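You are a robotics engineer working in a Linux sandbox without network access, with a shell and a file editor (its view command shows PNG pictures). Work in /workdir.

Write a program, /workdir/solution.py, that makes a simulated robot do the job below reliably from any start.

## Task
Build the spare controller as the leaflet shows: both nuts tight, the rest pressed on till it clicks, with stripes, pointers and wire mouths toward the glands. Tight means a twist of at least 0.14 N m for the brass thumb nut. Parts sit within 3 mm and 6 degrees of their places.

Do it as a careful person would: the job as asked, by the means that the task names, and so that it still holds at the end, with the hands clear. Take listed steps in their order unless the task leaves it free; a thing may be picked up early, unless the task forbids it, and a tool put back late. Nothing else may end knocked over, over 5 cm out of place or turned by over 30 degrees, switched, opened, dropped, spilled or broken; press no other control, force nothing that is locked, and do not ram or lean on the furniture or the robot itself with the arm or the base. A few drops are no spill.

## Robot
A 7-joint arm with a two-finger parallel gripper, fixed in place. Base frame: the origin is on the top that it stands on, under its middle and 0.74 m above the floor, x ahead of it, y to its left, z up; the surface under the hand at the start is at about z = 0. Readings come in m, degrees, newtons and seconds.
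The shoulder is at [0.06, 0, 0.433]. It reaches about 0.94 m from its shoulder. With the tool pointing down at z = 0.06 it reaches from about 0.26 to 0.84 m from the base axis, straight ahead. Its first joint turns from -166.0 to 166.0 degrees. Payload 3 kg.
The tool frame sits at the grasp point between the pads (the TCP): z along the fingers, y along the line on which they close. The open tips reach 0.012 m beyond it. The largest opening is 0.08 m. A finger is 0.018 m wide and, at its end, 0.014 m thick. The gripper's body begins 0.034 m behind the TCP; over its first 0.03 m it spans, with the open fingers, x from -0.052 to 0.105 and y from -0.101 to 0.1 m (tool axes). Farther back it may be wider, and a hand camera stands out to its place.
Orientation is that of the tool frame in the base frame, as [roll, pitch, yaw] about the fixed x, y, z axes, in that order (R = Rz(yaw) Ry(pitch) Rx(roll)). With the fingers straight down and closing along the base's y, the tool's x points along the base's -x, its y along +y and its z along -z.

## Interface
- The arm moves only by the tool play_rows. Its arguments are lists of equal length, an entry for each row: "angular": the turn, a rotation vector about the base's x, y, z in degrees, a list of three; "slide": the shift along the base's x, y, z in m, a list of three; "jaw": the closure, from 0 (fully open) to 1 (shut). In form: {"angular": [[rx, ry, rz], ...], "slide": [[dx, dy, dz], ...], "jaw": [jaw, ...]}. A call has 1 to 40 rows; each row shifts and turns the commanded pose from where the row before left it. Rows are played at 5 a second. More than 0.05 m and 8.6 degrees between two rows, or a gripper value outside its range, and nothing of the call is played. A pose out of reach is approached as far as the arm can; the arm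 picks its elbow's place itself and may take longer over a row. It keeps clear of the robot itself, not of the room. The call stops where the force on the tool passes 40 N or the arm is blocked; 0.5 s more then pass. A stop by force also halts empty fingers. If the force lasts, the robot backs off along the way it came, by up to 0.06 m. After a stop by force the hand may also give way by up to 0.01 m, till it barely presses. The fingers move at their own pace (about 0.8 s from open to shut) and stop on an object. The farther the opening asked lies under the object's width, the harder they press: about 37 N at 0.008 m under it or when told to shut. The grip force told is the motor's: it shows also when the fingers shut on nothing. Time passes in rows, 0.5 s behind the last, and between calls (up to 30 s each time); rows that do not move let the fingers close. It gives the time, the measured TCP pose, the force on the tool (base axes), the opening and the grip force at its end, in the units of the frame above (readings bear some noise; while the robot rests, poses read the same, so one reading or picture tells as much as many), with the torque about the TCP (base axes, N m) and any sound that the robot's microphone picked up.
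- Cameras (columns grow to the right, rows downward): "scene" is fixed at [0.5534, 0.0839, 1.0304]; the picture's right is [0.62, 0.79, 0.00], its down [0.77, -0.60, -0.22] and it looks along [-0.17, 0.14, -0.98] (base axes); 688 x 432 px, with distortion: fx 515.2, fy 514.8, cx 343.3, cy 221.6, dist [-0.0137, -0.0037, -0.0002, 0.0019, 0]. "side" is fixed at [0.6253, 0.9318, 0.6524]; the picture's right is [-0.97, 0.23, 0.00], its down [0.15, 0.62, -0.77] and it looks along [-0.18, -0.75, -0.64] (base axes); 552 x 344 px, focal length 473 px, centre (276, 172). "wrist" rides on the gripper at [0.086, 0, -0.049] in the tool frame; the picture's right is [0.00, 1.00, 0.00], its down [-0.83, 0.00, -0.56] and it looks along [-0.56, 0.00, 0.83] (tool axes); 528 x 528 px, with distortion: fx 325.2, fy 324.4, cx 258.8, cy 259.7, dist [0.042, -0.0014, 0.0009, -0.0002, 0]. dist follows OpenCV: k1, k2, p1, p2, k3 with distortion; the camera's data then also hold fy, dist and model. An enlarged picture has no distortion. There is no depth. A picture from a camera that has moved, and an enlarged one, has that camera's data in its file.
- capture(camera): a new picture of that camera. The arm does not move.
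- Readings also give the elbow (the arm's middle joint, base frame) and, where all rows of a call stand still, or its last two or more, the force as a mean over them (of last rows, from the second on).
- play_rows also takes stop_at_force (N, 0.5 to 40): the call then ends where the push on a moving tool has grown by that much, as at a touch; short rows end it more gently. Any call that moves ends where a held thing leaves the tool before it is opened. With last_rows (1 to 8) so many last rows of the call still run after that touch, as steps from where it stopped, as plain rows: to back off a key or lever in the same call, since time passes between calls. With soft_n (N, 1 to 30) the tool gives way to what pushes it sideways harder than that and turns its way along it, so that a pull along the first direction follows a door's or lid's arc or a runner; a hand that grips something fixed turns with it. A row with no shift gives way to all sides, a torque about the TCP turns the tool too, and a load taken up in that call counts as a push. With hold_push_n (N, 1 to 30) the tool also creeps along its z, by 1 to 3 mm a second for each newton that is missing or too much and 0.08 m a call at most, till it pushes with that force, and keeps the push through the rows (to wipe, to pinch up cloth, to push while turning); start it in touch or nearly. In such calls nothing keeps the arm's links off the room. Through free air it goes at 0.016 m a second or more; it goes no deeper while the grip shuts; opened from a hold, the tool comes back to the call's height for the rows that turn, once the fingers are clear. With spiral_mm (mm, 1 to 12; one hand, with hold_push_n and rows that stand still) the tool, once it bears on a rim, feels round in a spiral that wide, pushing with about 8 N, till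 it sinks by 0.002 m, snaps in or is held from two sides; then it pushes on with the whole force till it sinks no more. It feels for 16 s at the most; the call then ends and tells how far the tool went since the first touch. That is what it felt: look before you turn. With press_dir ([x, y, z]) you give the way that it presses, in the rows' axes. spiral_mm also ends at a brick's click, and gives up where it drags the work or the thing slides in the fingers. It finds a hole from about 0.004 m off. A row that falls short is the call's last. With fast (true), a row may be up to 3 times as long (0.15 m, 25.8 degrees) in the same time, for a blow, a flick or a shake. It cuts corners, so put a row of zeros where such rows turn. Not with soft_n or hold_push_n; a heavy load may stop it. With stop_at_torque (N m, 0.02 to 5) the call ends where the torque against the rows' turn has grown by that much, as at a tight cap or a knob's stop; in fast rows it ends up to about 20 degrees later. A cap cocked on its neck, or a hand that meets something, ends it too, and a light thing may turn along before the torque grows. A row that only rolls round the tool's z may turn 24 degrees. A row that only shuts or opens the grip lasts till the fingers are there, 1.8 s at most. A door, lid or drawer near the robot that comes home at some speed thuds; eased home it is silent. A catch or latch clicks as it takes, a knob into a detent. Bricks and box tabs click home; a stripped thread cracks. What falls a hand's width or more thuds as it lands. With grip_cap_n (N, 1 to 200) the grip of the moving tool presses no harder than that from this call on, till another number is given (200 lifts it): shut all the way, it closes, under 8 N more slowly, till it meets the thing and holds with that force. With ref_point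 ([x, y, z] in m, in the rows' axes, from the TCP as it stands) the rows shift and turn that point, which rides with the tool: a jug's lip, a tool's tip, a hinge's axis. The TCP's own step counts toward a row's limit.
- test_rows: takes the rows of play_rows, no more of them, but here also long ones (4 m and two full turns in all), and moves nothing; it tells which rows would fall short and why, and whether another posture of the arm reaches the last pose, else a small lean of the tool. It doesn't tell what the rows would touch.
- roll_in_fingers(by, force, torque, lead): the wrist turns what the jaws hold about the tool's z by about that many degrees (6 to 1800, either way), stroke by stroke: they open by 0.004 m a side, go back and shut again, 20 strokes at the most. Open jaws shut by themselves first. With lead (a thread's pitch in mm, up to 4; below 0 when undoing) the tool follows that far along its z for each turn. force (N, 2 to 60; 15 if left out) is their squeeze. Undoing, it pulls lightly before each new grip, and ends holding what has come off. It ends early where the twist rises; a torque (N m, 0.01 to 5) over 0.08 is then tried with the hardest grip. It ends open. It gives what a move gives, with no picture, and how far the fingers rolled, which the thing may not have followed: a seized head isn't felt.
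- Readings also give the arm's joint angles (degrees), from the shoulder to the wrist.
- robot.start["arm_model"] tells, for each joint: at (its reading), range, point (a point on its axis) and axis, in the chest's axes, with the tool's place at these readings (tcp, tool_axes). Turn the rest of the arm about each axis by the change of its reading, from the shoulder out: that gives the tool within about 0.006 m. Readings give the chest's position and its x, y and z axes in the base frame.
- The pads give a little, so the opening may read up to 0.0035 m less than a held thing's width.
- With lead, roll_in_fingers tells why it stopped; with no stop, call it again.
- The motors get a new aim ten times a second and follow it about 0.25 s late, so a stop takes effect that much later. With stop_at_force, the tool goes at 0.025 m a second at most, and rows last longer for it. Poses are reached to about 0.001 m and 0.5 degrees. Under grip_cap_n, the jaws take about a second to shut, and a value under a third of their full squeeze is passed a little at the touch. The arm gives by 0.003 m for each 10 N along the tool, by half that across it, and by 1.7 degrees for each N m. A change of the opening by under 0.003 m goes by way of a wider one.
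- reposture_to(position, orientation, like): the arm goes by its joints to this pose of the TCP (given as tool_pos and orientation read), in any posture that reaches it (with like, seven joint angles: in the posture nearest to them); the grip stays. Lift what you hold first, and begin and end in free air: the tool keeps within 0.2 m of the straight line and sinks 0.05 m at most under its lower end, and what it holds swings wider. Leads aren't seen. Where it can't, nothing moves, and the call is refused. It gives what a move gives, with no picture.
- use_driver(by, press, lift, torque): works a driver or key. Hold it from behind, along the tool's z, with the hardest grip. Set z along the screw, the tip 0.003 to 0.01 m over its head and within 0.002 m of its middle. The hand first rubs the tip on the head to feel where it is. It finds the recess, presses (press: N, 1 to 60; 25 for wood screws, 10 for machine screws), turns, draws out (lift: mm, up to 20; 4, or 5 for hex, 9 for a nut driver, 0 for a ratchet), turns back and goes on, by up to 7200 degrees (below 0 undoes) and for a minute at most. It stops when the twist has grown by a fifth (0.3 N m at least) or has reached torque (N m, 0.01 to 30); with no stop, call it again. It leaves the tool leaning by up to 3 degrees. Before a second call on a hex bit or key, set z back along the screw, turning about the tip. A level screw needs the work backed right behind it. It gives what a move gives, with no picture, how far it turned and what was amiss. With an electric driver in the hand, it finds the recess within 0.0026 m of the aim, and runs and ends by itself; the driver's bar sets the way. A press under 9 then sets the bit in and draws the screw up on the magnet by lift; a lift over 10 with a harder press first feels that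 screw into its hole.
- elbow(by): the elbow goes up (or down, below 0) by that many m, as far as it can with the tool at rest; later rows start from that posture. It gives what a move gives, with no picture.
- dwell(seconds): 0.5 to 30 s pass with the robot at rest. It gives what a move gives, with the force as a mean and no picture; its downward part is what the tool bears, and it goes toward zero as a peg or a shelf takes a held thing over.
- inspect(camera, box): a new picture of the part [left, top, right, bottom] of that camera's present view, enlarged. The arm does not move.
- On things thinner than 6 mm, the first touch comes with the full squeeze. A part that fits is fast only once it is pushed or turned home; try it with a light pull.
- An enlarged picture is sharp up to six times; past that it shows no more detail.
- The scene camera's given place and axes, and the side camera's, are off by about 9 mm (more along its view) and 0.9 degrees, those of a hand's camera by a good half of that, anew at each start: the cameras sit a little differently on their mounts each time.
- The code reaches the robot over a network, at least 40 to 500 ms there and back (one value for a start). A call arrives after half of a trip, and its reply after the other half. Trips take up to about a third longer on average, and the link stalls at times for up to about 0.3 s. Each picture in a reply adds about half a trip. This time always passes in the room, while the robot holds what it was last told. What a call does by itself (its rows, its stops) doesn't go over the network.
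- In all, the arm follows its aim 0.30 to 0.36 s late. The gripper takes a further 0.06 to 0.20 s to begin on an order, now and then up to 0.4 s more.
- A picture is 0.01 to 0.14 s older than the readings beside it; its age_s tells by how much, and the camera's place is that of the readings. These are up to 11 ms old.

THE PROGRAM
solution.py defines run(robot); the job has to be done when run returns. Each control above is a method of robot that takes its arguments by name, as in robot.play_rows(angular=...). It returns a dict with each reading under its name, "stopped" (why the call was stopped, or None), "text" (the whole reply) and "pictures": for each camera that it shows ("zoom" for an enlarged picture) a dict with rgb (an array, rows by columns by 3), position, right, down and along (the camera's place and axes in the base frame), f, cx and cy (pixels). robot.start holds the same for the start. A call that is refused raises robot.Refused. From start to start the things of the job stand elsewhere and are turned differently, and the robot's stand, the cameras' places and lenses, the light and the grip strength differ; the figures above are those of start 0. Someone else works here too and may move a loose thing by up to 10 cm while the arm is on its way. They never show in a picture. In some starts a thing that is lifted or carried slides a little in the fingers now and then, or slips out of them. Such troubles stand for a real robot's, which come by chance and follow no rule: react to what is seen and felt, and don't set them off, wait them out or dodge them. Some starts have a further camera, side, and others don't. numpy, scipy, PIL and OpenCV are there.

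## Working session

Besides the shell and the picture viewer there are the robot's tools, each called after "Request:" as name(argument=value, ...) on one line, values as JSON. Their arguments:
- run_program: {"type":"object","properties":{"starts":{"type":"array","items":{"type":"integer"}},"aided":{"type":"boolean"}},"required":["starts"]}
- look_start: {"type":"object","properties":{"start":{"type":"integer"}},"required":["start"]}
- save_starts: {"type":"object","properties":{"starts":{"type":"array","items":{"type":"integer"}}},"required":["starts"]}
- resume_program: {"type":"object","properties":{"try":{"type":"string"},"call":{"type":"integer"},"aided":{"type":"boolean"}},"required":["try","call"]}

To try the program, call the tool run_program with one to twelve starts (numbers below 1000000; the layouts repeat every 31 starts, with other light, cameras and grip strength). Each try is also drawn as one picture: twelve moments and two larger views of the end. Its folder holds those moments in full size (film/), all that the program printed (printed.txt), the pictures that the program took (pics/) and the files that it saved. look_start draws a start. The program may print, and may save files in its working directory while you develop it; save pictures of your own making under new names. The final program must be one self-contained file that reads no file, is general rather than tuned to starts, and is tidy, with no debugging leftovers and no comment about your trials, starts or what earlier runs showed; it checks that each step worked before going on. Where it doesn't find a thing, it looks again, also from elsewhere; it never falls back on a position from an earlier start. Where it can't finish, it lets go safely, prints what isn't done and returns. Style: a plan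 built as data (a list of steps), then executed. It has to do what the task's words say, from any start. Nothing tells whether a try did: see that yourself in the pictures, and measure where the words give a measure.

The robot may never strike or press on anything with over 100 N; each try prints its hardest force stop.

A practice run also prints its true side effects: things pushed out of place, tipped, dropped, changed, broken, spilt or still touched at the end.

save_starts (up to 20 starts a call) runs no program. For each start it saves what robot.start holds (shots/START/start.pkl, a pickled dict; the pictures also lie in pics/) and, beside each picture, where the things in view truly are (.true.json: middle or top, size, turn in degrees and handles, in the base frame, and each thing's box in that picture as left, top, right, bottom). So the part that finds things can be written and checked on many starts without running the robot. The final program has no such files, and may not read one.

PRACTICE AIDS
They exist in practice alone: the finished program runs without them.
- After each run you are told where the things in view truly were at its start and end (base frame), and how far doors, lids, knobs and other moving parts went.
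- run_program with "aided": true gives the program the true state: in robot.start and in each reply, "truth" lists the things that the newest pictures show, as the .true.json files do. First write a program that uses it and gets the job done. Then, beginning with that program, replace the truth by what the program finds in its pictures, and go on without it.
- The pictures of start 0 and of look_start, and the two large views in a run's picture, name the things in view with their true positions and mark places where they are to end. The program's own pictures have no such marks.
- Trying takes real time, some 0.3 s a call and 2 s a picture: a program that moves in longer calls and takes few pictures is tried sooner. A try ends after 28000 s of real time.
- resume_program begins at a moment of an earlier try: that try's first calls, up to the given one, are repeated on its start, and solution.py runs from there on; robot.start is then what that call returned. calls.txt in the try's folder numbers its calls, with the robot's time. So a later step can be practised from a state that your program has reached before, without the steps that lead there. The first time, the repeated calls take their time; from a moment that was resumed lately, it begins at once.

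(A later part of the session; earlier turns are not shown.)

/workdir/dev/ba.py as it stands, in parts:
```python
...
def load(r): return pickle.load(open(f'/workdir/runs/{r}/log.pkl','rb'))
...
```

```bash
cd /workdir && sed -n 245,262p src/09_grasps.py && cat src/08_scene.py
```

```text
        best = costs.argmin()
        return SimpleNamespace(thing=thing, cost=costs[best], hold=Hold(thing.kind, poses[best]), spare=spares[best])

    def grasp_for(self, thing, seats):
        """The best grasp for taking a thing to one of the seats, or just away."""
        grasp, detour = self.square_grasp(thing, seats), bool(len(seats)) * self.TABLE
        for reaches, least in zip(self.ROUGH_REACHES, (0, 30, 30, 40, 40)):  # the hand is banked only at need
            if thing.kind in PARTS and grasp.cost > self.ROUGH + detour + least:
                rough = self.rough_grasp(thing, reaches)
                rough.cost += detour + least / 3
                grasp = min(grasp, rough, key=lambda one: one.cost)
        for brush in (8, 16, 24) if grasp.cost == np.inf else ():  # and at last it gives up its margin from the leaflet
            cramped = self.square_grasp(thing, seats, brush)
            cramped.cost += self.CRAMPED + brush / 3
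            grasp = min(grasp, cramped, key=lambda one: one.cost)
        return grasp

    def swivel_path(self, hold):


# ---------------------------------------------------------------- what is where

class Thing:
    def __init__(self, kind, pose):
        self.kind, self.pose, self.seat = kind, pose, None

    @property
    def loose(self):
        return self.seat is None and (self.kind in PARTS or self.kind in FLAT_THINGS)

    @property
    def centre(self):
        return apply(self.pose, self.kind.centre)

    @property
    def placed(self):
        return self.kind.shape, self.pose

    def distance(self, points, most=1e3):
        return self.kind.shape.distance(apply(inverse(self.pose), points), most)


class Bench:
    """What wide views tell of the table: where it is, where it is bare, and how high unknown things may be."""

    STEP = 5

    def __init__(self, views, things):
        rows, columns = np.indices(np.array(Terrain.CELLS) // self.STEP)
        self.places = np.dstack([columns + 0.5, rows + 0.5, 0 * rows]) * self.STEP + np.r_[Terrain.CORNER, 0]
        verdicts = [self.verdict(view, things) for view in views]
        wooden, unknown = self.votes(views, verdicts, self.places)
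        self.bare = (wooden >= 2) & (wooden > 2 * unknown)
        standing = self.opened(unknown > wooden, 3)
        self.top = cv2.blur(np.float32(wooden > unknown) - 1.5 * np.float32(standing), (51, 51)) > 0.02
        heights = 140 * np.float32(self.opened(standing, 6))  # shiny things mirror the wood and seem too low
        for level in range(10, 281, 10):
            heights[standing] = np.maximum(heights[standing], level)
            wooden, unknown = self.votes(views, verdicts, self.places[standing] + Z * level)
            standing[standing] = unknown > wooden
        self.heights = np.zeros(Terrain.CELLS, np.int16)
        self.raise_to(heights)

    @staticmethod
    def opened(mask, size):
        return cv2.morphologyEx(np.uint8(mask), cv2.MORPH_OPEN, np.ones((size, size), np.uint8)) > 0

    @staticmethod
    def verdict(view, things):
        """For each pixel: 1 where it shows wood, -1 where it shows something unknown, else 0."""
        wooden = cv2.medianBlur(np.uint8(view.paint_odds[..., CHANNEL["wood"]] > -0.7 * ODDS), 5) > 0
        known = np.any([view.covered(thing.kind.shape.solids, thing.pose, 3) for thing in things], 0)
        return np.int8(np.where(known, 0, np.where(wooden, 1, -1)) * view.usable)

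    @staticmethod
    def votes(views, verdicts, points):
        said = np.array([view.read(verdict, points) for view, verdict in zip(views, verdicts)])
        return (said > 0).sum(0), (said < 0).sum(0)

    def holds(self, points):
        columns, rows = np.moveaxis((points[..., :2] - Terrain.CORNER) // self.STEP, -1, 0).astype(int)
        return self.top[np.clip(rows, 0, len(self.top) - 1), np.clip(columns, 0, self.top.shape[1] - 1)]

    def raise_to(self, heights):
        fine = cv2.resize(np.int16(heights), Terrain.CELLS[::-1], interpolation=cv2.INTER_NEAREST)
        np.maximum(self.heights, fine, out=self.heights)

    def add_tops(self, views, things, place):
        """Add what seems to float over the table round a place: of a shiny thing only the top may show."""
        verdicts = [self.verdict(view, things) * self.holds(view.on_level(np.indices(view.size).T, 0)) for view in views]
        near = np.linalg.norm(self.places - place, axis=2) < 220
        for level in range(40, 161, 10):
            wooden, unknown = self.votes(views, verdicts, self.places[near] + Z * level)
            floating = near.copy()
            floating[near] = (unknown >= 2) & (unknown > 2 * wooden)
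            self.raise_to(level * self.opened(floating, 4))

    def forget(self, point, radius):
        """What stands at that point has become known."""
        cv2.circle(self.heights, (point[:2] - Terrain.CORNER).astype(int).tolist(), int(radius), 0, -1)


class Scene:
    """The things on the table, as the hand's camera finds them."""

    LOOKS = np.array([pointing_down(side, tilt) for side in range(0, 360, 30) for tilt in (-20, 0, 20)]).repeat(4, 0)
    SIGHTS = np.tile([(0, -0.45), (0, 0.05), (0.45, -0.3), (-0.45, -0.3)], (36, 1))  # past the fingers
    LEVELS = np.arange(4, 50, 3)

    def __init__(self, arm):
        self.arm, self.mount, self.chance = arm, arm.mount, np.random.default_rng(0)
        self.things, self.futile = [Thing(PLATE, np.eye(4))], []
        self.wood = self.bench = self.case = None

    def of(self, *kinds):
        return [thing for thing in self.things if thing.kind in kinds]

    def loose(self, *kinds):
        return [thing for thing in self.of(*kinds) if thing.loose]

    def add(self, kind, pose):
        thing = Thing(kind, pose)
        self.things.append(thing)
        return thing

    def lose(self, thing, why="isn't where it was expected"):
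        """Give up what is known of a thing, so that it is sought anew."""
        self.things.remove(thing)
        raise Trouble(f"the {thing.kind.name} {why}", thing.centre)

    def around(self, point, reach=70, but=None):
        """The placed shapes that may hide something near a point."""
        return [thing.placed for thing in self.things if thing is not but and thing.distance([point], reach)[0] < reach]

    def terrain(self, *without, ground=0, brush=0):
        """The heights of the known things; with brush, the leaflet is taken as that much lower than it is."""
        return Terrain([(thing.kind.bulk, shift(0, 0, -brush * (thing.kind is LEAFLET)) @ thing.pose)
                        for thing in self.things if thing not in without], ground)

    def airspace(self, floor):
        """The terrain with the unknown things in it, and nowhere lower than the floor."""
        return self.terrain(ground=np.maximum(self.bench.heights, floor) if self.bench else 275)

    def go(self, goal, floor=45, slack=6):
        """Lift the hand clear of what is under it and take it to the goal."""
        arm = self.arm
        buried = self.terrain(ground=floor).depth(apply(arm.pose, arm.points()), 10)
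        if buried > 2:
            arm.rise(min(buried + 3, 140), step=20)
        arm.travel(goal, self.airspace(floor), slack)

    def picture(self, target=None, field=None, past_hand=True):
        """A view from where the hand is: all that it shows, or that many mm around the target."""
        arm, lens = self.arm, self.arm.lens
        if field is None:
            reply = arm.robot.capture(camera="wrist")
        else:
            seen, size = apply(inverse(arm.pose @ self.mount), target), np.array(lens["rgb"].shape[1::-1])
            half = min(lens["f"] * field / 2 / seen[2], size.min() / 2 - 1)
            middle = np.clip((lens["cx"], lens["cy"]) + lens["f"] * seen[:2] / seen[2], half, size - 1 - half)
            reply = arm.robot.inspect(camera="wrist", box=np.r_[middle - half, middle + half].astype(int).tolist())
        picture = next(iter(reply["pictures"].values()))
        view = View(picture, camera_pose(picture) @ inverse(arm.mount), self.mount)
        for shape, pose in arm.in_view() if past_hand else ():
            view.usable[view.covered(shape.solids, view.tool @ pose, view.focus / 25)] = 0
        if target is not None:
            judge_paints(view, self.wood, view.scale(target))
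        return view

    def looks(self, target, distance, field=None, slant=35, spin=0):
        """Views of a place from one side after another; with spin, the hand is also turned between them."""
        arm, tools = self.arm, self.LOOKS.copy()
        room = max(0.78 - field / 2 / distance, 0) if field else 0.2
        sights = unit(np.c_[np.clip(self.SIGHTS, -room, room), np.ones(len(tools))])
        rays = np.einsum("nij,nj->ni", (tools @ self.mount)[:, :3, :3], sights)
        tools[:, :3, 3] = target - rays * distance - tools[:, :3, :3] @ self.mount[:3, 3]
        joints, costs = arm.kinematics.solve(tools)
        costs += self.airspace(130).sunk(tools, arm.points(), 10)
        near = [part for part in self.of(*PARTS) if np.linalg.norm(part.centre - target) < 12]
        line = target - rays[:, None] * np.arange(8, distance, 3)[:, None]
        costs += np.minimum(self.terrain(*near).depth(line, 0), 15) / 3
        costs += np.abs(np.degrees(np.arccos(-rays[:, 2])) - slant) / 10 + 0.5 * self.chance.random(len(tools))
        while costs.min() < 40:
            best = (costs + np.minimum(np.abs(joints - arm.joints).max(1) / 30, 6)).argmin()
            apart = np.degrees(np.arccos(np.clip(rays @ rays[best], -1, 1)))
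            costs += np.maximum(0, 1.65 * slant - apart) / 6 + spin * np.maximum(0, tools[:, :3, 0] @ tools[best, :3, 0])
            costs[best] = np.inf
            with contextlib.suppress(Unreachable):
                self.go(tools[best], 130, 25)
                yield self.picture(target, field)

    def look(self, count, *arguments, **options):
        return list(itertools.islice(self.looks(*arguments, **options), count))

    def survey(self):
        """Wide views from high up, all round the arm's reach."""
        views, along = [], unit(np.array([110 + 60 * self.chance.random(), 0, -480]))
        bearings = np.linspace(-87.5, 87.5, 8) + self.chance.uniform(-6, 6)
        for bearing in bearings[::1 if heading(self.arm.pose[:3, 3]) < 0 else -1]:
            right, camera = unit(np.cross(-Y * np.sign(bearing), along)), shift(400, 0, 480)
            camera[:3, :3] = np.c_[right, np.cross(along, right), along]
            with contextlib.suppress(Unreachable):
                self.go(turn(Z * bearing) @ camera @ inverse(self.mount), slack=25)
                views.append(self.picture())
        self.wood = wood_hue(views) if self.wood is None else self.wood
        for view in views:
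            judge_paints(view, self.wood, view.focus / 480)
        return views

    def survey_site(self):
        """Wide views of the table around the case."""
        targets = apply(self.case.pose, [(x, -60, 0) for x in (-300, -60, 180, 420)])
        targets = sorted(targets, key=lambda target: np.linalg.norm(target - self.arm.pose[:3, 3]))
        return [view for target in targets for view in self.look(2, target, 450, slant=20)]

    def scout(self, place):
        """Look at what stands round a place that the surveys may have shown poorly."""
        self.bench.add_tops(self.look(4, place + 50 * Z, 380, slant=17, spin=2), self.things, place)

    @staticmethod
    def claim(views, things):
        """Keep what known things cover from being taken for something new."""
        for view, thing in itertools.product(views, things):
            solids, grown = thing.kind.shape.solids, view.focus / view.range
            if thing.kind in (LEAFLET, PLATE):
                view.paint_odds[view.covered(solids, thing.pose, 3 * grown)] = 0
            for paint in ("black", "green", "yellow", "brass", "orange", "grey"):
                own = [solid for solid in solids if solid.paint == paint or (solid.paint, paint) == ("any", "black")]
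                if own:
                    odds = view.paint_odds[..., CHANNEL[paint]]
                    np.minimum(odds, -ODDS // 5, out=odds, where=view.covered(own, thing.pose, grown))

    def find_case(self):
        """Find the case and the leaflet, learn from the case how the camera sits on the hand, and return the views."""
        self.things, self.bench, self.case = self.of(PLATE), None, None
        wide = self.survey()
        places = [place for _, place in peaks(wide, "pale", (300, 0), 700, [10], 80, 0.5)]
        pose, support = find_flat(CASE, wide, places[:12])
        if support > 0.05:
            self.case, leaflet = self.add(CASE, pose), self.add(LEAFLET, find_leaflet(wide, pose))
            wide += self.survey_site()
            self.bench = Bench(wide, self.things)
            close = self.look(4, self.case.centre, 300, 300, spin=3)
            showing = [view for view in wide if view.shows(pose[:3, 3])]
            pose, mount, support = calibrate(pose, close + showing[:4], self.arm.mount)
            if support > 0.12 and likeness(CASE.shape, pose, close)["black"] > 0:
                self.case.pose, self.mount = pose, mount
                for view in wide + close:
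                    view.pose = view.tool @ mount
                leaflet.pose = find_leaflet(wide + close, pose)
                return wide + close
        self.case = None
        raise Trouble("the case wasn't found")

    def find_lying(self, kind, views, middle, reach):
        """Add a flat thing that these views show on the table, if they do."""
        found = peaks(views, kind.paint, middle, reach, [4], FLAT_THINGS[kind], -0.3)
        pose, support = find_loose(kind, views, [place for _, place in found if self.bench.holds(place)][:8])
        if support > 0.16 and all(gap(pose, thing.pose)[0] > 40 for thing in self.of(*FLAT_THINGS)):
            self.claim(views, [self.add(kind, pose)])

    def study(self, place, paint):
        """Look closely at a place and add the loose part of that paint that lies there, if there is one."""
        views, found = [], []
        for view, least in zip(itertools.islice(self.looks(place, 250, 130), 3), (-0.05, 0.15, 0.3)):
            views.append(view)
            self.claim([view], self.things)
            found = peaks(views, paint, place, 36, self.LEVELS, 12, least)
            if not found:
                break
        if len(views) < 2 or not found:
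            return None
        place = max(found, key=lambda peak: peak[0] - np.linalg.norm(peak[1][:2] - place[:2]) / 30)[1]
        ground = self.terrain(*self.of(PLATE)).under(ring(place, 18), 0).min()
        others = self.around(place)
        fits = find_part([kind for kind in PARTS if kind.paint == paint], views, place, others, ground * (ground > 1))
        if not fits or fits[0].support < 0.2 or likeness(fits[0].kind.shape, fits[0].pose, views, others)[paint] < 0.5:
            return None
        part = Thing(fits[0].kind, fits[0].pose)
        fixtures = [thing for thing in self.things if thing not in self.loose(*PARTS)]
        if any(np.median(thing.distance(ring(part.centre, 11))) < 2 for thing in fixtures):
            return None
        twins = [thing for thing in self.loose(*PARTS) if np.linalg.norm(thing.centre - part.centre) < 8]
        self.things = [thing for thing in self.things if thing not in twins] + [part]
        self.bench.forget(part.centre, part.kind.shape.radius + 12)
        return part

    def restudy(self, thing):
        """Look closely at a loose thing and correct its pose."""
        if thing.kind in PARTS:
            self.things.remove(thing)
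            if not self.study(thing.centre, thing.kind.paint):
                raise Trouble(f"the {thing.kind.name} isn't where it was put", thing.centre)
        else:
            pose, support = find_loose(thing.kind, self.look(3, thing.centre, 270, 250), [thing.centre])
            if support < 0.16:
                self.lose(thing)
            thing.pose = pose

    def lacking(self):
        """The kinds of which fewer are known than there are."""
        known = [thing.kind for thing in self.things] + [self.arm.load and self.arm.load.kind]
        return [kind for kind in (*FLAT_THINGS, *PARTS) if known.count(kind) < PARTS.get(kind, 1)]

    def pursue(self, kind, views, middle, reach):
        """Study the likeliest places in these views until all parts of a kind are known."""
        def visits(place, earlier):
            return sum(paint == kind.paint and np.linalg.norm(place[:2] - other[:2]) < 20 for paint, other in earlier)

        def doubt(strength, place):
            return max(0, np.linalg.norm(place - self.case.centre) - 350) / 200 + 0.5 * visits(place, self.futile) - strength

        misses = []
        while kind in self.lacking() and len(misses) < 4:
            found = sorted(peaks(views, kind.paint, middle, reach, self.LEVELS[::3], 12, 0.1), key=lambda peak: doubt(*peak))
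            places = [place for _, place in found
                      if self.bench.holds(place) and 150 < np.hypot(*place[:2]) < 960 and not visits(place, misses)]
            if not places:
                break
            known, part = len(self.things), self.study(places[0], kind.paint)
            self.claim(views, [part] if part else [])
            if len(self.things) == known:
                misses.append((kind.paint, places[0]))
        self.futile += misses

    def renew(self, views, middle, reach):
        """Forget the loose things that these wide views show to be gone, and seek what is lacking round the middle."""
        for thing in self.loose(*PARTS, *FLAT_THINGS):
            showing = [view for view in views if view.shows(thing.centre) and np.linalg.norm(view.eye - thing.centre) < 600]
            others = self.around(thing.centre, 300, thing)
            if len(showing) > 1 and likeness(thing.kind.shape, thing.pose, showing, others)[thing.kind.paint] < -0.1:
                self.things.remove(thing)
        self.claim(views, self.things)
        for kind in self.lacking():
            if kind in FLAT_THINGS:
                self.find_lying(kind, views, middle, reach)
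        for kind in self.lacking():
            if kind in PARTS:
                self.pursue(kind, views, middle, reach)

    def search_round(self, place):
        """Seek a single lacking part right at a place; unless that is all, look at everything round it."""
        lacking, place = self.lacking(), place * (1, 1, 0) + 15 * Z
        if not (len(lacking) == 1 and lacking[0] in PARTS and self.study(place, lacking[0].paint)) or self.lacking():
            self.renew(self.look(3, place, 380, slant=25), place, 260)

    def search_table(self):
        self.renew(self.survey() + self.survey_site(), self.case.centre, 750)

    def take_stock(self):
        """Find the case, the board, the holders and the parts."""
        views = self.find_case()
        self.renew(views, self.case.centre, 750)
        if self.lacking():
            self.search_table()
        self.bench = Bench(views, self.things)

    def confirm(self, thing):
        """Check a thing's pose on a view from where the hand is, unless it is hidden there, and follow it a little."""
        shape, others = thing.kind.shape, self.around(thing.centre, but=thing)
        view = self.picture(thing.centre, 2 * shape.radius + 25)
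        pose, support = fit_edges(shape, thing.pose, [view], (2.5, 1.5, 1), (1, 1, 1e-3, 1e-3, 1e-3, 2), others=others)
        if len(support) * shape.spacing > 50:
            coloured = likeness(shape, pose, [view], others)[thing.kind.paint] > 0.2  # a gleam may hide its colour
            if support.mean() < (0.15 if coloured else 0.28):
                self.lose(thing)
            thing.pose = pose

    def measure_hold(self):
        """The load's pose in the fingers, as a view of it shows, and its edges' support."""
        hold = self.arm.load
        kind, shape, fingers = hold.kind, hold.kind.shape, self.arm.in_view()[:2]
        view = self.picture(apply(self.arm.pose @ hold.pose, shape.middle), 2 * shape.radius + 20, past_hand=False)
        view.pose = self.mount
        fits = [fit_hold(kind, hold.pose[None], view, fingers)]
        if fits[0][1] < 0.3 and kind in PARTS:
            turned = hold.swivelled(hold.lean - np.arange(-15, 106, 15)).pose
            guesses = np.concatenate([shift(x, 0, z) @ turned for x, z in ((0, 0), (3, 2), (-2, -3))])
            fits.append(fit_hold(kind, guesses, view, fingers))
        pose, support = max(fits, key=lambda fit: fit[1])
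        lean = Hold(kind, pose).lean
        if kind in (CAPACITOR, KNOB) and abs(lean) < 40:
            pose = find_spin(kind, pose, view, fingers)
        elif kind is CAPACITOR and lean > 0:
            pose = find_stripe(pose, view)
        return pose, support
```

```bash
cd /workdir && cat src/10_skills.py src/11_plan.py
```

```text
# ---------------------------------------------------------------- handling

def in_seat(kind, pose, seat):
    """Whether a thing at that pose is home in a seat. Pins set a part's turn, so it only has to be the right way round."""
    x, y, z = apply(inverse(seat), pose[:3, 3])
    level = angle(pose[:3, 2], seat[:3, 2]) < 4.5
    return np.hypot(x, y) < 3.2 and abs(z) < 2.2 and level and unlikeness(kind, pose, seat) < (20 if len(kind.pins) else 5.5)


def on_stud(_, pose, seat):
    x, y, z = apply(inverse(seat), pose[:3, 3])
    return np.hypot(x, y) < 4 and z < 9 and angle(pose[:3, 2], seat[:3, 2]) < 12


class Fitter:
    """Takes things up, turns them and puts them in their places."""

    LIGHT, GENTLE, FIRM = 4, 15, 200  # limits of the grip: for a swivel, for a rough hold, and none
    PRESS, HARD_PRESS = 24, 32  # the forces with which a part is pressed home: in the fingers, and under their tips
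    TIGHT, NUT_GRIP = 0.18, 30  # the twist for a nut in N m, and a grip that slips before the thread could suffer

    def __init__(self, robot):
        self.arm = Arm(robot)
        self.scene = Scene(self.arm)
        self.planner = Planner(self.scene)
        self.clicks = []  # the seats in which a part was heard to click home

    def clicked(self, seat):
        return any(gap(seat, other)[0] < 8 for other in self.clicks)

    def forget_click(self, place):
        self.clicks = [seat for seat in self.clicks if gap(seat, place)[0] > 8]

    @contextlib.contextmanager
    def trying(self, tool, trouble=Trouble):
        """Have the planner shun a pose of the tool if that sort of trouble comes of it."""
        count = len(self.planner.failed)
        try:
            yield tool
        except trouble:
            self.planner.failed[count:] = [tool]
            raise

    def go_over(self, tool):
        with self.trying(tool, Unreachable):
            self.scene.go(above(tool))

    def come_down(self, tool, short):
        """From above, stop that far short of a pose and get exactly over it."""
        if self.arm.feel(above(tool, short), 5, 4) > 3:
            self.planner.failed.append(tool)
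            raise Trouble("something is under the hand")
        self.arm.settle(above(tool, short))

    def close_on(self, thing, hold, spare):
        """Lower the open fingers round a thing and shut them; tell whether they hold it."""
        arm, tool = self.arm, thing.pose @ inverse(hold.pose)
        self.come_down(tool, 30)
        if arm.feel(tool, 4, 2) > 3:
            return False
        if arm.stopped:
            arm.rise(0.8)
        arm.grip(0, self.GENTLE if hold.rough else self.FIRM)
        square = -4 < arm.opening - hold.width < 2.5
        if not (square or thing.kind in PARTS and 5 < arm.opening < hold.width + 2 * spare - 1):
            arm.grip(hold.width + 2 * spare)
            return False
        pose = shift(apply(inverse(arm.pose), tool[:3, 3]) * (1, 0, 1)) @ hold.pose
        arm.load = Hold(thing.kind, pose, None if square and not hold.rough else arm.opening)
        return True

    def pick(self, grasp):
        arm, scene, thing, hold = self.arm, self.scene, grasp.thing, grasp.hold
        with self.trying(thing.pose @ inverse(hold.pose)) as tool:
            arm.grip(hold.width + 2 * grasp.spare)
            self.go_over(tool)
            scene.confirm(thing)
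            if not self.close_on(thing, hold, grasp.spare):
                scene.lose(thing, "wasn't caught by the fingers")
        scene.things.remove(thing)
        self.forget_click(thing.pose)
        arm.rise(12, step=4)
        plate, outward = Terrain([(PLATE.bulk, np.eye(4))]), unit(thing.centre * (1, 1, 0))
        edges = apply(thing.pose, thing.kind.shape.edges.points)
        clear = next(by for by in itertools.count(0, 5) if plate.under(edges + by * outward, 6).max() < 50)
        if clear:  # it lies partly under the robot's plate
            arm.glide(above(arm.aim, 15), shift(clear * outward) @ above(arm.aim, 15), step=5, stop_at_force=5)
        arm.rise(HOVER - 12, step=12)

    def drag(self, thing):
        """Draw a thing out of a corner under the shut fingers; tell whether there was a way to try it."""
        arm, path = self.arm, self.planner.drag_path(thing)
        if path:
            self.go_over(path[0])
            self.scene.confirm(thing)
            arm.grip(0, self.FIRM)
            self.come_down(path[0], 8)
            self.planner.failed.append(path[0])  # so that it isn't done over and over in one place
            if abs(arm.feel(above(path[0], -5), 3, 1) - 4) < 3.5:
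                arm.glide(shift(path[1][:3, 3] - path[0][:3, 3]) @ arm.aim, step=2,
                          hold_push_n=4, press_dir=[0, 0, -1], stop_at_force=25)
                thing.pose = shift((arm.pose[:3, 3] - path[0][:3, 3]) * (1, 1, 0)) @ thing.pose
            arm.aim = arm.pose
            arm.rise(HOVER, step=6)
            self.scene.restudy(thing)
        return bool(path)

    def examine(self, sure=True):
        """Bring the hold up to date. It turns rough if it isn't square, or if it is neither seen nor sure."""
        arm, kind = self.arm, self.arm.load.kind
        pose, support = self.scene.measure_hold()
        hold = Hold(kind, pose if support > 0.18 else arm.load.pose)
        known = (sure or support > 0.18) and abs(arm.opening + 1 - hold.width) < 3.5
        arm.load = hold if known else Hold(kind, hold.pose, arm.opening)

    def swivel(self, path):
        """Turn the load upright in a light grip by stroking its pins against the case's wall."""
        arm, lean = self.arm, self.arm.load.lean
        self.come_down(path[0], 0)
        arm.grip(0, self.LIGHT)
        jammed = not arm.glide(*path[1:], step=5, bend=5, stop_at_force=10) and "force" in arm.stopped
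        arm.grip(0, self.FIRM)
        arm.load = arm.load.swivelled(0 if jammed else lean)
        arm.rise(HOVER, step=12)
        self.examine(sure=False)
        if jammed:  # that may have twisted it between the pads
            arm.load = Hold(arm.load.kind, arm.load.pose, arm.opening)
        if jammed or arm.load.lean > max(lean / 2, 20):
            self.planner.failed.append(path[0])

    def let_go(self, spare):
        """Open the fingers by that much on each side and lift the hand; the load is then a thing on its own."""
        arm = self.arm
        arm.relax()
        thing, width, arm.load = self.scene.add(arm.load.kind, arm.pose @ arm.load.pose), arm.load.width, None
        arm.grip(max(width, arm.opening) + 2 * spare)
        arm.rise(24, step=4)
        arm.rise(HOVER - 24, step=12)
        return thing

    def set_down(self):
        """Put the load on a clear piece of the table."""
        arm, tool = self.arm, self.planner.resting_place(self.arm.load)
        self.go_over(tool)
        arm.feel(above(tool, 14 if arm.load.rough else 8), 4, 4)
        if not arm.stopped:
            arm.feel(above(tool, -6), 2.5, 1)
        self.scene.restudy(self.let_go(5))

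    def set_down_here(self):
        """Put the load on whatever is under it."""
        self.arm.feel(above(self.arm.aim, -self.arm.aim[2, 3]), 3, 4)
        self.let_go(5)

    def enter(self, seat, within):
        """Lower the load into or onto its seat, feeling for the way in; tell whether it got that near."""
        arm, hold = self.arm, self.arm.load
        tool = seat @ inverse(hold.pose)
        self.come_down(tool, hold.kind.entry + 3)
        if arm.feel(above(tool, -1), 4, 1) > within:
            arm.play(arm.STILL.repeat(3, 0), hold_push_n=10, spiral_mm=4, press_dir=[0, 0, -1])
            arm.aim = arm.pose
        x, y, z = arm.pose[:3, 3] - tool[:3, 3]
        return -3 < z < within and np.hypot(x, y) < 4.5

    def press_in(self, seat):
        """Enter the load and press it down; tell whether it clicked or at least stayed firm in the fingers."""
        arm, hold = self.arm, self.arm.load
        arm.clicked, level = False, (seat @ inverse(hold.pose))[2, 3]
        self.forget_click(seat)
        entered = self.enter(seat, hold.kind.entry - 2)
        if entered and not arm.clicked:
            arm.feel(above(arm.aim, level - 11 - arm.aim[2, 3]), self.PRESS, 1)
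            arm.relax()
        self.clicks += [seat] * arm.clicked
        return arm.clicked or entered and arm.pose[2, 3] > level - 2

    def bring(self, seats, put):
        """Get the load into one of the seats by that means and return the seat, or else park it or set it down."""
        arm, scene, first = self.arm, self.scene, self.arm.load
        examined, holder, swivels, misses = False, None, 0, 0
        for _ in range(16):
            way, tools = self.planner.next_move(arm.load, seats, swivels)
            kind, place = arm.load.kind, tools[0] @ arm.load.pose
            if way == "table" or misses == 4:
                break
            if way == "holder" and not holder:
                holder = scene.of(HOLDERS[kind][0])[0]
                scene.restudy(holder)
            elif not (examined and max(gap(above(tools[0]), arm.pose)) < 10):
                self.go_over(tools[0])
                self.examine()
                examined = True
            elif way == "swivel":
                self.swivel(tools)
                examined, swivels = False, swivels + 1
            elif way == "seat" and put(place):
                return place
            elif way == "holder" and self.enter(place, kind.entry - 3):
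                return scene.restudy(self.let_go(4))
            else:
                arm.rise(30, step=6)
                if kind is CAPACITOR:  # with its stripe hidden, its spin is only roughly known
                    arm.load = Hold(kind, arm.load.pose @ turn(Z * (12, -24, 12, 0)[misses]))
                if misses > (kind is CAPACITOR):
                    self.planner.failed.append(tools[0])
                examined, misses = False, misses + 1
        self.planner.vain += [first] * bool(len(seats))
        return self.set_down()

    def fetch(self, things, seats=(), put=None):
        """Take up the handiest of these things and bring it to a seat, which is returned, or out of the way."""
        seats = ways_round(things[0].kind, seats)
        grasp = min((self.planner.grasp_for(thing, seats) for thing in things), key=lambda grasp: grasp.cost)
        if np.linalg.norm(grasp.thing.centre - self.scene.case.centre) > 350:
            self.scene.scout(grasp.thing.centre)
            grasp = self.planner.grasp_for(grasp.thing, seats)
        misses = sum(np.linalg.norm(tool[:2, 3] - grasp.thing.centre[:2]) < 15 for tool in self.planner.failed)
        if (grasp.cost == np.inf or misses % 4 == 3) and self.drag(grasp.thing):
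            return None
        if grasp.cost == np.inf:
            self.scene.lose(grasp.thing, "leaves the fingers no room")
        self.pick(grasp)
        return self.bring(seats, put)

    def press_with_tips(self, part, seat):
        """Press a part home with the shut fingers."""
        arm, top = self.arm, apply(seat, Z * (part.kind.size[2] + TIP))
        tools = np.array([shift(top) @ pointing_down(side) for side in range(0, 360, 15)])
        terrain = self.scene.terrain(part)
        tool = self.planner.handiest(tools, sunk(terrain, tools, 0, 1) + sunk(terrain, tools, 0, 4) / 10)
        self.go_over(tool)
        arm.grip(0, self.FIRM)
        self.come_down(tool, part.kind.entry + 6)
        arm.clicked = False
        arm.feel(above(tool, -13), self.HARD_PRESS, 1)
        self.clicks += [seat] * arm.clicked
        arm.glide(above(tool), step=6)

    def screw(self, seat):
        """Run down the nut that sits on its stud, stroke by stroke; tell whether it got tight."""
        arm, (tool, stroke), resisted = self.arm, self.planner.stroke(apply(seat, 23.5 * Z)), 0
        self.go_over(tool)
        arm.grip(30)
        self.come_down(tool, 0)
        for _ in range(3300 // stroke + 2):
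            arm.roll(-stroke, 0, self.NUT_GRIP, stop_at_torque=self.TIGHT)
            if not 15 < arm.opening < 22:
                break
            resisted += "torque" in arm.stopped or arm.torque[2] > 0.16
            arm.roll((heading(tool[:3, 0]) - heading(arm.aim[:3, 0]) + 20) % 360 - 20, 30)
            if resisted == 2:
                break
        arm.grip(30)
        arm.rise(HOVER, step=8)
        return resisted == 2

    def sits(self, thing, seat, count=2):
        """Whether new views show a thing in its seat; a doubt is put to more views. A thing not near it is lost."""
        scene, kind, views = self.scene, thing.kind, []
        looks = scene.looks(apply(seat, kind.shape.middle), 250, 2 * kind.shape.radius + 30, slant=40)
        for _ in range(2):
            views += itertools.islice(looks, count)
            pose, seen = fit_seated(kind, seat, views, scene.around(thing.centre, but=thing))
            if seen and in_seat(kind, pose, seat):
                break
        if not seen:
            scene.lose(thing, "isn't in its place")
        thing.pose = pose
        return in_seat(kind, pose, seat)


# ---------------------------------------------------------------- the job

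class Job(Fitter):
    """The steps of the leaflet. Each either ends with its work checked or raises Trouble."""

    ATTEMPTS = 14

    def take_stock(self):
        self.scene.take_stock()

    def on_site(self):
        """The loose parts that lie in the case or on the board."""
        sites = [(inverse(site.pose), (96, 65) if site.kind is CASE else (83, 52)) for site in self.scene.of(CASE, BOARD)]
        return [part for part in self.scene.loose(*PARTS)
                if any((np.abs(apply(back, part.centre)[:2]) < half).all() for back, half in sites)]

    def supply(self, kind, seats, put, is_in=in_seat):
        """Get a loose thing of that kind into one of the seats, clearing the site for it; return it and its seat."""
        scene = self.scene
        for _ in range(12):
            for thing, seat in itertools.product(scene.loose(kind), seats):
                if is_in(kind, thing.pose, seat):
                    return thing, seat
            if strays := [part for part in self.on_site() if part.kind is not kind]:
                self.fetch(strays)
                continue
            if not scene.loose(kind):
                scene.search_table()
            if not scene.loose(kind):
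                raise Trouble(f"no {kind.name} is to be seen")
            if kind is BOARD:
                scene.restudy(scene.loose(BOARD)[0])
            seat = self.fetch(self.on_site() or scene.loose(kind), seats, put)
            if seat is not None:
                return self.let_go(2.2 if put == self.press_in else 4), seat
        raise Trouble(f"no way was found to get the {kind.name} into its place")

    def free_seats(self, kind, places):
        seats = [self.scene.of(BOARD)[0].pose @ shift(place) for place in places]
        taken = [part.seat for part in self.scene.of(kind) if not part.loose]
        return [seat for seat in seats if all(gap(seat, other)[0] > 8 for other in taken)]

    def set_board(self):
        board, seat = self.supply(BOARD, [self.scene.case.pose @ shift(0, 0, POST)], lambda seat: self.enter(seat, 3))
        if not self.sits(board, seat, 3):
            raise Trouble("the board doesn't lie on its posts")
        board.seat = seat

    def fasten(self, kind, *places):
        while seats := self.free_seats(kind, places):
            nut, seat = self.supply(kind, seats, lambda seat: self.enter(seat, 7), on_stud)
            tight = self.screw(seat)
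            if not (self.sits(nut, seat) and tight):
                raise Trouble("the nut isn't tight on the board")
            nut.seat = seat

    def check_board(self):
        """Measure the board where the nuts have left it."""
        board = self.scene.of(BOARD)[0]
        views = self.scene.look(4, board.centre, 250, 240, spin=2)
        pose, seen = fit_seated(BOARD, board.pose, views, self.scene.around(board.centre, but=board))
        if not (seen and in_seat(BOARD, pose, board.seat)):
            raise Trouble("the board isn't seen on its posts")
        board.pose = pose

    def press_on(self, kind, *places):
        while seats := self.free_seats(kind, places):
            part, seat = self.supply(kind, seats, self.press_in)
            if not (self.clicked(seat) and self.sits(part, seat)):
                self.press_with_tips(part, seat)
                if not self.sits(part, seat):
                    raise Trouble(f"the {kind.name} doesn't sit in its place")
            if not self.clicked(seat):
                self.fetch([part])
                raise Trouble(f"the {kind.name} didn't click and was taken off again")
            part.pose = part.seat = seat

    def check_parts(self, *steps):
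        """Look the pressed parts over, and do these steps again for any that has left its seat."""
        scene = self.scene
        views = scene.look(3, scene.of(BOARD)[0].centre + 10 * Z, 230, 190)
        for part in [part for part in scene.of(*PARTS) if not part.loose and part.kind is not NUT]:
            pose, seen = fit_seated(part.kind, part.seat, views, scene.around(part.centre, but=part))
            if not (seen and in_seat(part.kind, pose, part.seat)):
                seat, part.seat = part.seat, None
                part.seat = seat if self.sits(part, seat) else None
        for step in steps:
            step.action(self, *step.arguments)

    def recover(self, place):
        """Get the hand empty, and look again at what lies round the place of a trouble."""
        place = self.arm.pose[:3, 3] if place is None else place
        if self.arm.load:
            self.set_down()
        if self.scene.case:
            self.scene.search_round(place)

    def perform(self, step):
        """Do a step, recovering from what goes wrong; tell whether it got done."""
        trouble = None
        for _ in range(self.ATTEMPTS):
            try:
                if trouble:
                    self.recover(getattr(trouble, "place", None))
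                step.action(self, *step.arguments)
                return True
            except (Trouble, ValueError, self.arm.robot.Refused) as new:  # a fit fails by ValueError if it gets no views
                print(f"{step.title}: {new}")
                trouble = new.with_traceback(None)
        return False

    def withdraw(self):
        """Leave the hand empty and high above the table."""
        for put_away in (self.set_down, self.set_down, self.set_down_here, self.set_down_here):
            with contextlib.suppress(Trouble):
                if self.arm.load:
                    put_away()
                self.scene.go(turn(Z * heading(self.arm.pose[:3, 3])) @ shift(430, 0, 330) @ pointing_down(180), slack=40)
                return


def step(title, action, *arguments):
    return SimpleNamespace(title=title, action=action, arguments=arguments)


PRESSINGS = [  # places are in the board's frame
    step("both capacitors", Job.press_on, CAPACITOR, (-36, 33, SOCKET), (-4, 33, SOCKET)),
    step("relay", Job.press_on, RELAY, (-52, -2, SOCKET)),
    step("fuse", Job.press_on, FUSE, (38, 0, SOCKET)),
    step("two-way plug", Job.press_on, PLUGS[2], (-50, -36, SOCKET)),
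    step("three-way plug", Job.press_on, PLUGS[3], (-12, -36, SOCKET)),
    step("four-way plug", Job.press_on, PLUGS[4], (32, -36, SOCKET)),
    step("both knobs", Job.press_on, KNOB, (34, 34, 10.5), (66, 34, 10.5)),
]
PLAN = [
    step("find the things", Job.take_stock),
    step("board onto the studs", Job.set_board),
    step("both nuts tight", Job.fasten, NUT, *((x, y, 2) for x, y in STUDS)),
    step("check of the board", Job.check_board),
    *PRESSINGS,
    step("last check", Job.check_parts, *PRESSINGS),
]


def run(robot):
    job = Job(robot)
    left = list(itertools.dropwhile(job.perform, PLAN))
    job.withdraw()
    print("Not done: " + "; ".join(step.title for step in left) if left else "The controller is built.")
```

```bash
cd /workdir && cat runs/050_start159/printed.txt; ls runs/050_start159 runs/050_start159/film; ls runs/050_start159/pics | head -20; ls runs/050_start159/pics | wc -l; ls -d runs/*start{4,35,66,97,128,159} 2>/dev/null; cat dev/judge.py
```

```text
both knobs: the knob leaves the fingers no room
both knobs: the knob leaves the fingers no room
both knobs: the knob leaves the fingers no room
both knobs: the knob leaves the fingers no room
both knobs: the knob leaves the fingers no room
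both knobs: the knob leaves the fingers no room
both knobs: the knob leaves the fingers no room
both knobs: the knob leaves the fingers no room
both knobs: the knob leaves the fingers no room
both knobs: the knob leaves the fingers no room
both knobs: the knob leaves the fingers no room
both knobs: the knob leaves the fingers no room
both knobs: the knob leaves the fingers no room
both knobs: the knob leaves the fingers no room
Not done: both knobs; last check
runs/050_start159:
calls.txt
film
film.png
pics
printed.txt
solution.py

runs/050_start159/film:
00_0s.png
01_48s.png
02_91s.png
03_163s.png
04_265s.png
05_415s.png
06_574s.png
07_795s.png
08_992s.png
09_1227s.png
10_1436s.png
11_1701s.png
000_scene.json
000_scene.png
000_side.json
000_side.png
000_wrist.json
000_wrist.png
004_wrist.json
004_wrist.png
007_wrist.json
007_wrist.png
009_wrist.json
009_wrist.png
013_wrist.json
013_wrist.png
016_wrist.json
016_wrist.png
018_wrist.json
018_wrist.png
021_wrist.json
021_wrist.png
352
runs/019_start66
runs/026_start97
runs/035_start128
runs/036_start128
runs/050_start159
import sys,numpy as np
PL=[[(-36,33),(-4,33)]]*2+[[(-52,-2)],[(38,0)],[(-50,-36)],[(-12,-36)],[(32,-36)]]+[[(34,34),(66,34)]]*2+[[(-72,36),(72,-14)]]*2
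ZZ=[40.3,40.3,35.3,33.5,31.3,31.3,31.3,35,35,27,27]; SY=[360,360,180,180,360,360,360,360,360,0,0]
for l in sys.stdin:
    n,*v=l.split(); v=np.array(v,float).reshape(12,4); b=v[0]; a=np.radians(b[3]); R=np.array([[np.cos(a),-np.sin(a)],[np.sin(a),np.cos(a)]])
    e=[(min(np.linalg.norm((p[:2]-b[:2])@R-q) for q in pl),abs(p[2]-z),abs((p[3]-b[3]+s/2)%s-s/2) if s else 0) for p,pl,z,s in zip(v[1:],PL,ZZ,SY)]
    print(n,'board z',b[2],'worst xy, z, turn:',np.max(e,0).round(1))
```

View /workdir/runs/050_start159/film.png

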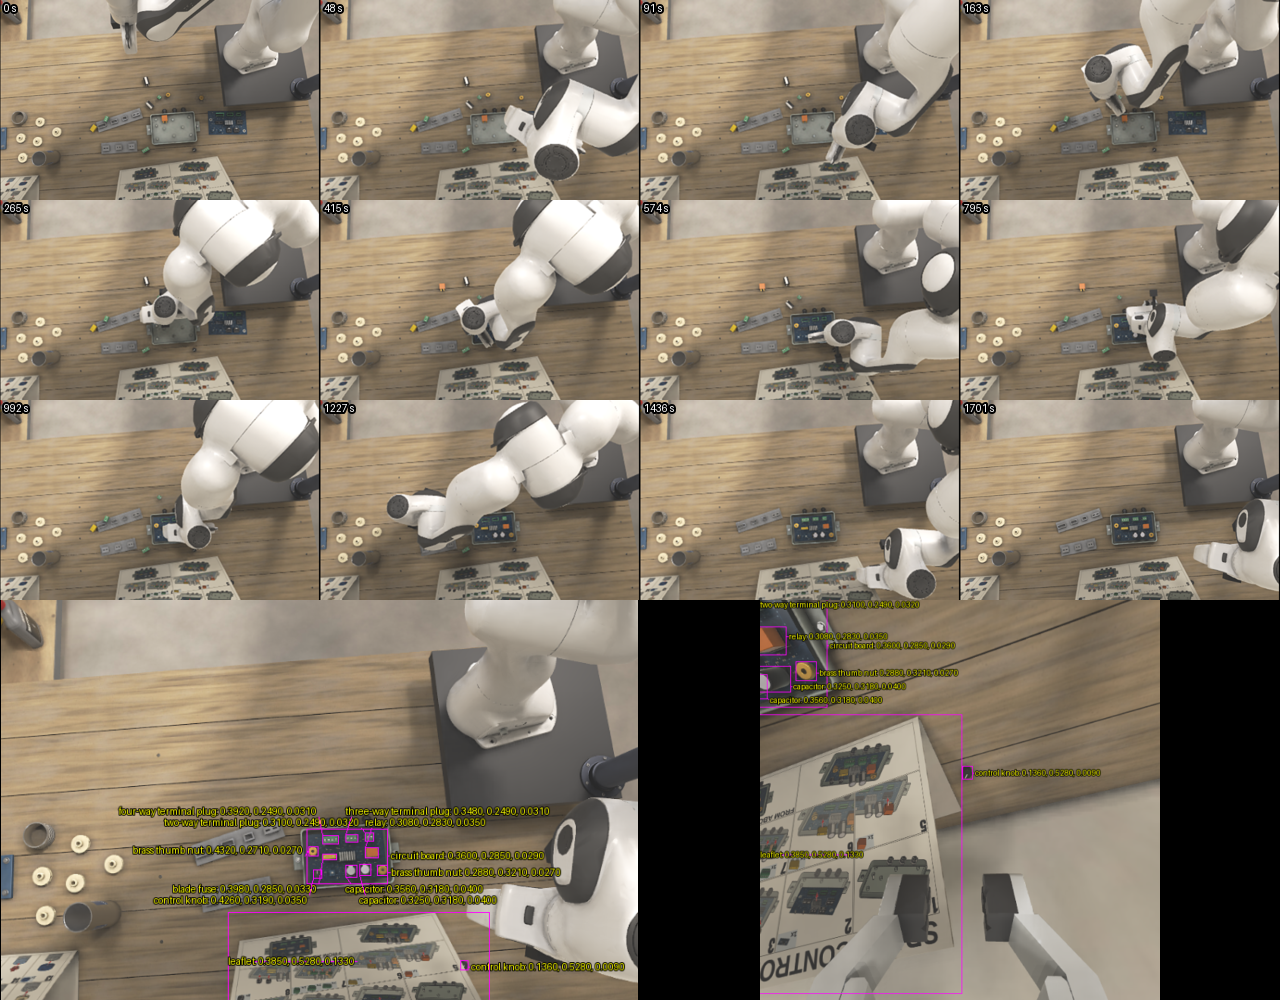

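```bash
cd /workdir && for r in 019_start66 026_start97 035_start128 036_start128; do echo == $r; tail -8 runs/$r/printed.txt | cut -c1-200; ls runs/$r; done; ls shots | head -50
```

```text
== 019_start66
48 226.9 [11. 36. 73.]
calls.txt
film.png
log.pkl
printed.txt
solution.py
== 026_start97
[121 346] stock lacking [] 469 MB
[216 876] both nuts tight: the nut isn't tight on the board
[270 1352] both nuts tight: the nut isn't tight on the board
[382 1742] enter capacitor False [-1.3  9.2  5.4 -0.3  0.8 -2.5]
[489 1990] fuse: the fuse has slipped out of the fingers
[571 2174] two-way plug: the 2-way plug has slipped out of the fingers
[623 2308] TIME LIMIT
[623 2308] end 171 pictures 2655 s real 197 s cpu 469 MB
calls.txt
film.png
full.txt
log.pkl
printed.txt
solution.py
states.pkl
== 035_start128
[251 568] board onto the studs: the circuit board leaves the fingers no room
[263 596] board onto the studs: the circuit board leaves the fingers no room
[275 628] board onto the studs: the circuit board leaves the fingers no room
[287 656] board onto the studs: the circuit board leaves the fingers no room
[299 689] board onto the studs: the circuit board leaves the fingers no room
[311 722] board onto the studs: the circuit board leaves the fingers no room
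[312 728] Not done: board onto the studs; both nuts tight; check of the board; both capacitors; relay; fuse; two-way plug; three-way plug; four-way plug; both knobs; last check
[312 728] end 139 pictures 877 s real 167 s cpu 471 MB
calls.txt
film.png
full.txt
log.pkl
printed.txt
solution.py
states.pkl
== 036_start128
[34 325] board onto the studs: the circuit board isn't where it was expected
[155 588] enter circuit board False [-1.7 -0.6  6.8 -0.4 -4.8 -1.4]
[174 624] The controller is built.
[174 624] end 48 pictures 342 s real 38 s cpu 286 MB
calls.txt
film.png
full.txt
log.pkl
printed.txt
solution.py
states.pkl
0
1
10
11
12
13
137
138
14
140
146
15
16
168
17
18
19
2
20
21
22
23
24
25
26
27
28
29
3
30
4
5
6
7
8
9
```

```bash
cd /workdir && python3 - <<'E'
import json,glob
for n in range(31):
    T={}
    for f in glob.glob(f'shots/{n}/pics/*.true.json')+glob.glob(f'shots/{n}/*.true.json'):
        d=json.load(open(f))
        d=d if isinstance(d,list) else d.get('things',d)
        for t in d:
            if 'leaflet' in t['name'] or 'case' in t['name'] or 'encl' in t['name']: T[t['name']]={k:v for k,v in t.items() if k not in('name','box')}
    print(n,T)
E
cat dev/e.py; cat dev/pic.py; grep -n "def find_leaflet" -A32 src/07_colour.py
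```

```text
0 {'leaflet': {'centre': [0.711, 0.016, 0.133], 'size': [0.42, 0.193, 0.265], 'yaw': -134.0, 'tilt': 0, 'foot_top_z': [0.0, 0.265]}}
1 {}
2 {}
3 {'leaflet': {'centre': [0.489, 0.589, 0.133], 'size': [0.42, 0.193, 0.265], 'yaw': -2.0, 'tilt': 0, 'foot_top_z': [0.0, 0.265]}}
4 {}
5 {}
6 {'leaflet': {'centre': [0.589, 0.44, 0.133], 'size': [0.42, 0.193, 0.265], 'yaw': -90.0, 'tilt': 0, 'foot_top_z': [0.0, 0.265]}}
7 {'leaflet': {'centre': [0.46, 0.489, 0.133], 'size': [0.42, 0.193, 0.265], 'yaw': 0.0, 'tilt': 0, 'foot_top_z': [0.0, 0.265]}}
8 {}
9 {'leaflet': {'centre': [0.44, 0.54, 0.133], 'size': [0.42, 0.193, 0.265], 'yaw': -2.0, 'tilt': 0, 'foot_top_z': [0.0, 0.265]}}
10 {}
11 {'leaflet': {'centre': [0.315, 0.584, 0.133], 'size': [0.42, 0.193, 0.265], 'yaw': -2.0, 'tilt': 0, 'foot_top_z': [0.0, 0.265]}}
12 {'leaflet': {'centre': [0.234, 0.588, 0.133], 'size': [0.42, 0.193, 0.265], 'yaw': -3.0, 'tilt': 0, 'foot_top_z': [0.0, 0.265]}}
13 {}
14 {}
15 {'leaflet': {'centre': [0.724, -0.119, 0.133], 'size': [0.42, 0.193, 0.265], 'yaw': -136.0, 'tilt': 0, 'foot_top_z': [0.0, 0.265]}}
16 {}
17 {'leaflet': {'centre': [0.482, 0.589, 0.133], 'size': [0.42, 0.193, 0.265], 'yaw': 0.0, 'tilt': 0, 'foot_top_z': [0.0, 0.265]}}
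18 {}
19 {}
20 {'leaflet': {'centre': [0.641, 0.198, 0.133], 'size': [0.42, 0.193, 0.265], 'yaw': -44.0, 'tilt': 0, 'foot_top_z': [0.0, 0.265]}}
21 {}
22 {'leaflet': {'centre': [0.21, 0.585, 0.133], 'size': [0.42, 0.193, 0.265], 'yaw': 3.0, 'tilt': 0, 'foot_top_z': [0.0, 0.265]}}
23 {}
24 {'leaflet': {'centre': [0.718, -0.046, 0.133], 'size': [0.42, 0.193, 0.265], 'yaw': -137.0, 'tilt': 0, 'foot_top_z': [0.0, 0.265]}}
25 {}
26 {}
27 {}
28 {}
29 {}
30 {'leaflet': {'centre': [0.379, 0.546, 0.133], 'size': [0.42, 0.193, 0.265], 'yaw': 0.0, 'tilt': 0, 'foot_top_z': [0.0, 0.265]}}
import sys; sys.path.insert(0,'/workdir/dev')
from tools import *
use(globals())
import time
KINDS={k.name:k for k in (CASE,BOARD,SHORT_HOLDER,LONG_HOLDER,LEAFLET,PLATE,*PARTS)}
NAMES={'capacitor':'capac','relay':'relay','fuse':'blade fuse','2-way plug':'two-way','3-way plug':'three-way','4-way plug':'four-way','knob':'control knob','thumb nut':'thumb nut','circuit board':'circuit b','short holder':'short parts','long holder':'long parts'}
def grid(ims,n,s):
    ims=[cv2.resize(i,(s,s),interpolation=cv2.INTER_AREA) for i in ims]; ims+=[ims[0]*0]*(-len(ims)%n)
    return np.vstack([np.hstack(ims[i:i+n]) for i in range(0,len(ims),n)])
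def view_of(D,i,fringe=4.):
    l=D['log'][i]; p=pic_of(l); v=View(p,camera_pose(p)@inverse(D['nominal']),D['mount'])
    for s in (0,180): v.usable[v.covered(FINGER.solids,v.tool@turn(Z*s)@shift(0,(l['w'] if l['w'] is not None else .08)*500,0),fringe*v.focus/100)]=0
    return v
class FakeArm:
    def __init__(s,D): s.kinematics=Kinematics(D['start']); s.mount=D['nominal']; s.load=None; s.joints=np.array(D['start']['joint angles']); s.pose=pose_of(D['start'])
def scene_of(D,wide=True):
    S=Scene(FakeArm(D)); S.mount=D['mount']; S.wood=D['wood']; S.things=[Thing(KINDS[t[0]],t[1]) for t in D['things']]; S.case=S.of(CASE)[0]
    if wide:
        S.wide=[view_of(D,i) for i in range(20)]
        for i,v in enumerate(S.wide): judge_paints(v,S.wood,v.focus/(480 if i<8 else 400 if i<16 else 280))
        fixed=[t for t in S.things if t.kind not in PARTS]; S.claim(S.wide,fixed); S.bench=Bench(S.wide,fixed)
    return S
def truths(D,kind): return [np.array(t['centre'])*1000 for t in D['truth'] if NAMES[kind.name] in t['name']]
# pic.py RUN:n,n,... RUN:n ...  -> /tmp/p.png ; overlays the believed load / things
from e import *
ims=[]; plain='-p' in sys.argv; size=int(os.environ.get('S',400)); cols=int(os.environ.get('C',4))
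for a in [a for a in sys.argv[1:] if ':' in a]:
    r,ns=a.split(':'); D=load(r)
    for n in ns.split(','):
        lo,hi=(n.split('-')*2)[:2]
        for i,l in enumerate(D['log']):
            if int(lo)<=l['n']<=int(hi):
                v=view_of(D,i); items=[]
                if not plain:
                    if l['load'] and 'examine' in l['tag']: items=[(KINDS[l['load'][0]].shape,v.tool@l['load'][1])]
                    else: items=[(KINDS[k].shape,p) for k,p in l['things'] if KINDS[k] in PARTS and v.shows(p[:3,3]) or k=="case" and "-c" in sys.argv]
                im=draw(v,items); im=cv2.resize(im,(size,size),interpolation=cv2.INTER_AREA); cv2.putText(im,f"{r[-3:]} {l['n']} {l['tag'][-20:]}",(3,14),0,.5,(0,255,255),1); ims.append(im)
cv2.imwrite('/tmp/p.png',grid(ims,cols,size))
209:def find_leaflet(views, case):
210-    """The pose of the leaflet that stands behind the case."""
211-    around = [mark(oblong(0, 20, 480, 100), 0.1, "wood"), mark(oblong(0, 40, 422, 80), 0.12, "any")]
212-    poses = np.array([case @ flat(x, y, yaw)
213-                      for x in range(-100, 161, 40) for y in range(110, 221, 15) for yaw in (-8, 0, 8)])
214-    pose = climb(Shape(LEAFLET.shape.solids + around), poses, views, np.array([8, 8, 0, 0, 0, 2]), (12, 2), 2500)[0][0]
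215-    fits = [fit_edges(LEAFLET.shape, pose @ shift(x, 0, 0), views, (10, 6, 3), 10 * LEVEL + 1e-3)
216-            for x in (-28, -14, 0, 14, 28)]
217-    return max(fits, key=lambda fit: fit[1].mean())[0]
218-
219-
220-def calibrate(pose, views, nominal):
221-    """The case's pose and the camera's mount that make these views of the case agree."""
222-    corners, spread = CASE_BLOCK.corners, np.array([5, 5, 5, 0, 0, 1])
223-    seen = [apply(climb(CASE_BLOCK, pose[None], [view], spread, (1, 1), 5000, 16, 24)[0][0], corners) for view in views]
224-    wanted = [(view.project(points), view.shows(points) / view.scale(pose[:3, 3])) for view, points in zip(views, seen)]
225-
226-    def misses(twists):
227-        for view in views:
228-            view.pose = view.tool @ nudged(nominal, twists[6:])
229-        points = apply(nudged(pose, twists[:6] * LEVEL), corners)
230-        errors = [(view.project(points) - pixels) * weights[:, None] for view, (pixels, weights) in zip(views, wanted)]
231-        return np.r_[np.ravel(errors), twists / np.r_[[20] * 6, 2, 2, 2, 0.2, 0.2, 0.2]]
232-
233-    twists = least_squares(misses, np.zeros(12), loss="soft_l1").x
234-    misses(twists)
235-    pose, mount = nudged(pose, twists[:6] * LEVEL), nudged(nominal, twists[6:])
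236-    return fit_mount(CASE.shape, pose, views, mount, nominal, (2.2, 1.8, 1.4, 1, 0.7), 10 * LEVEL + 1e-3)
237-
238-
239-CUBE_TURNS = np.array([turn(rotvec) for rotvec in Rotation.create_group("O").as_rotvec(degrees=True)])
240-ROUND_TURNS = np.array([turn(X * flip) @ turn(Z * spin) for flip in (0, 180) for spin in range(0, 360, 5)])
241-FACE_TURNS = np.array([turn(Z * yaw) @ cube for yaw in range(0, 90, 15) for cube in CUBE_TURNS])
```

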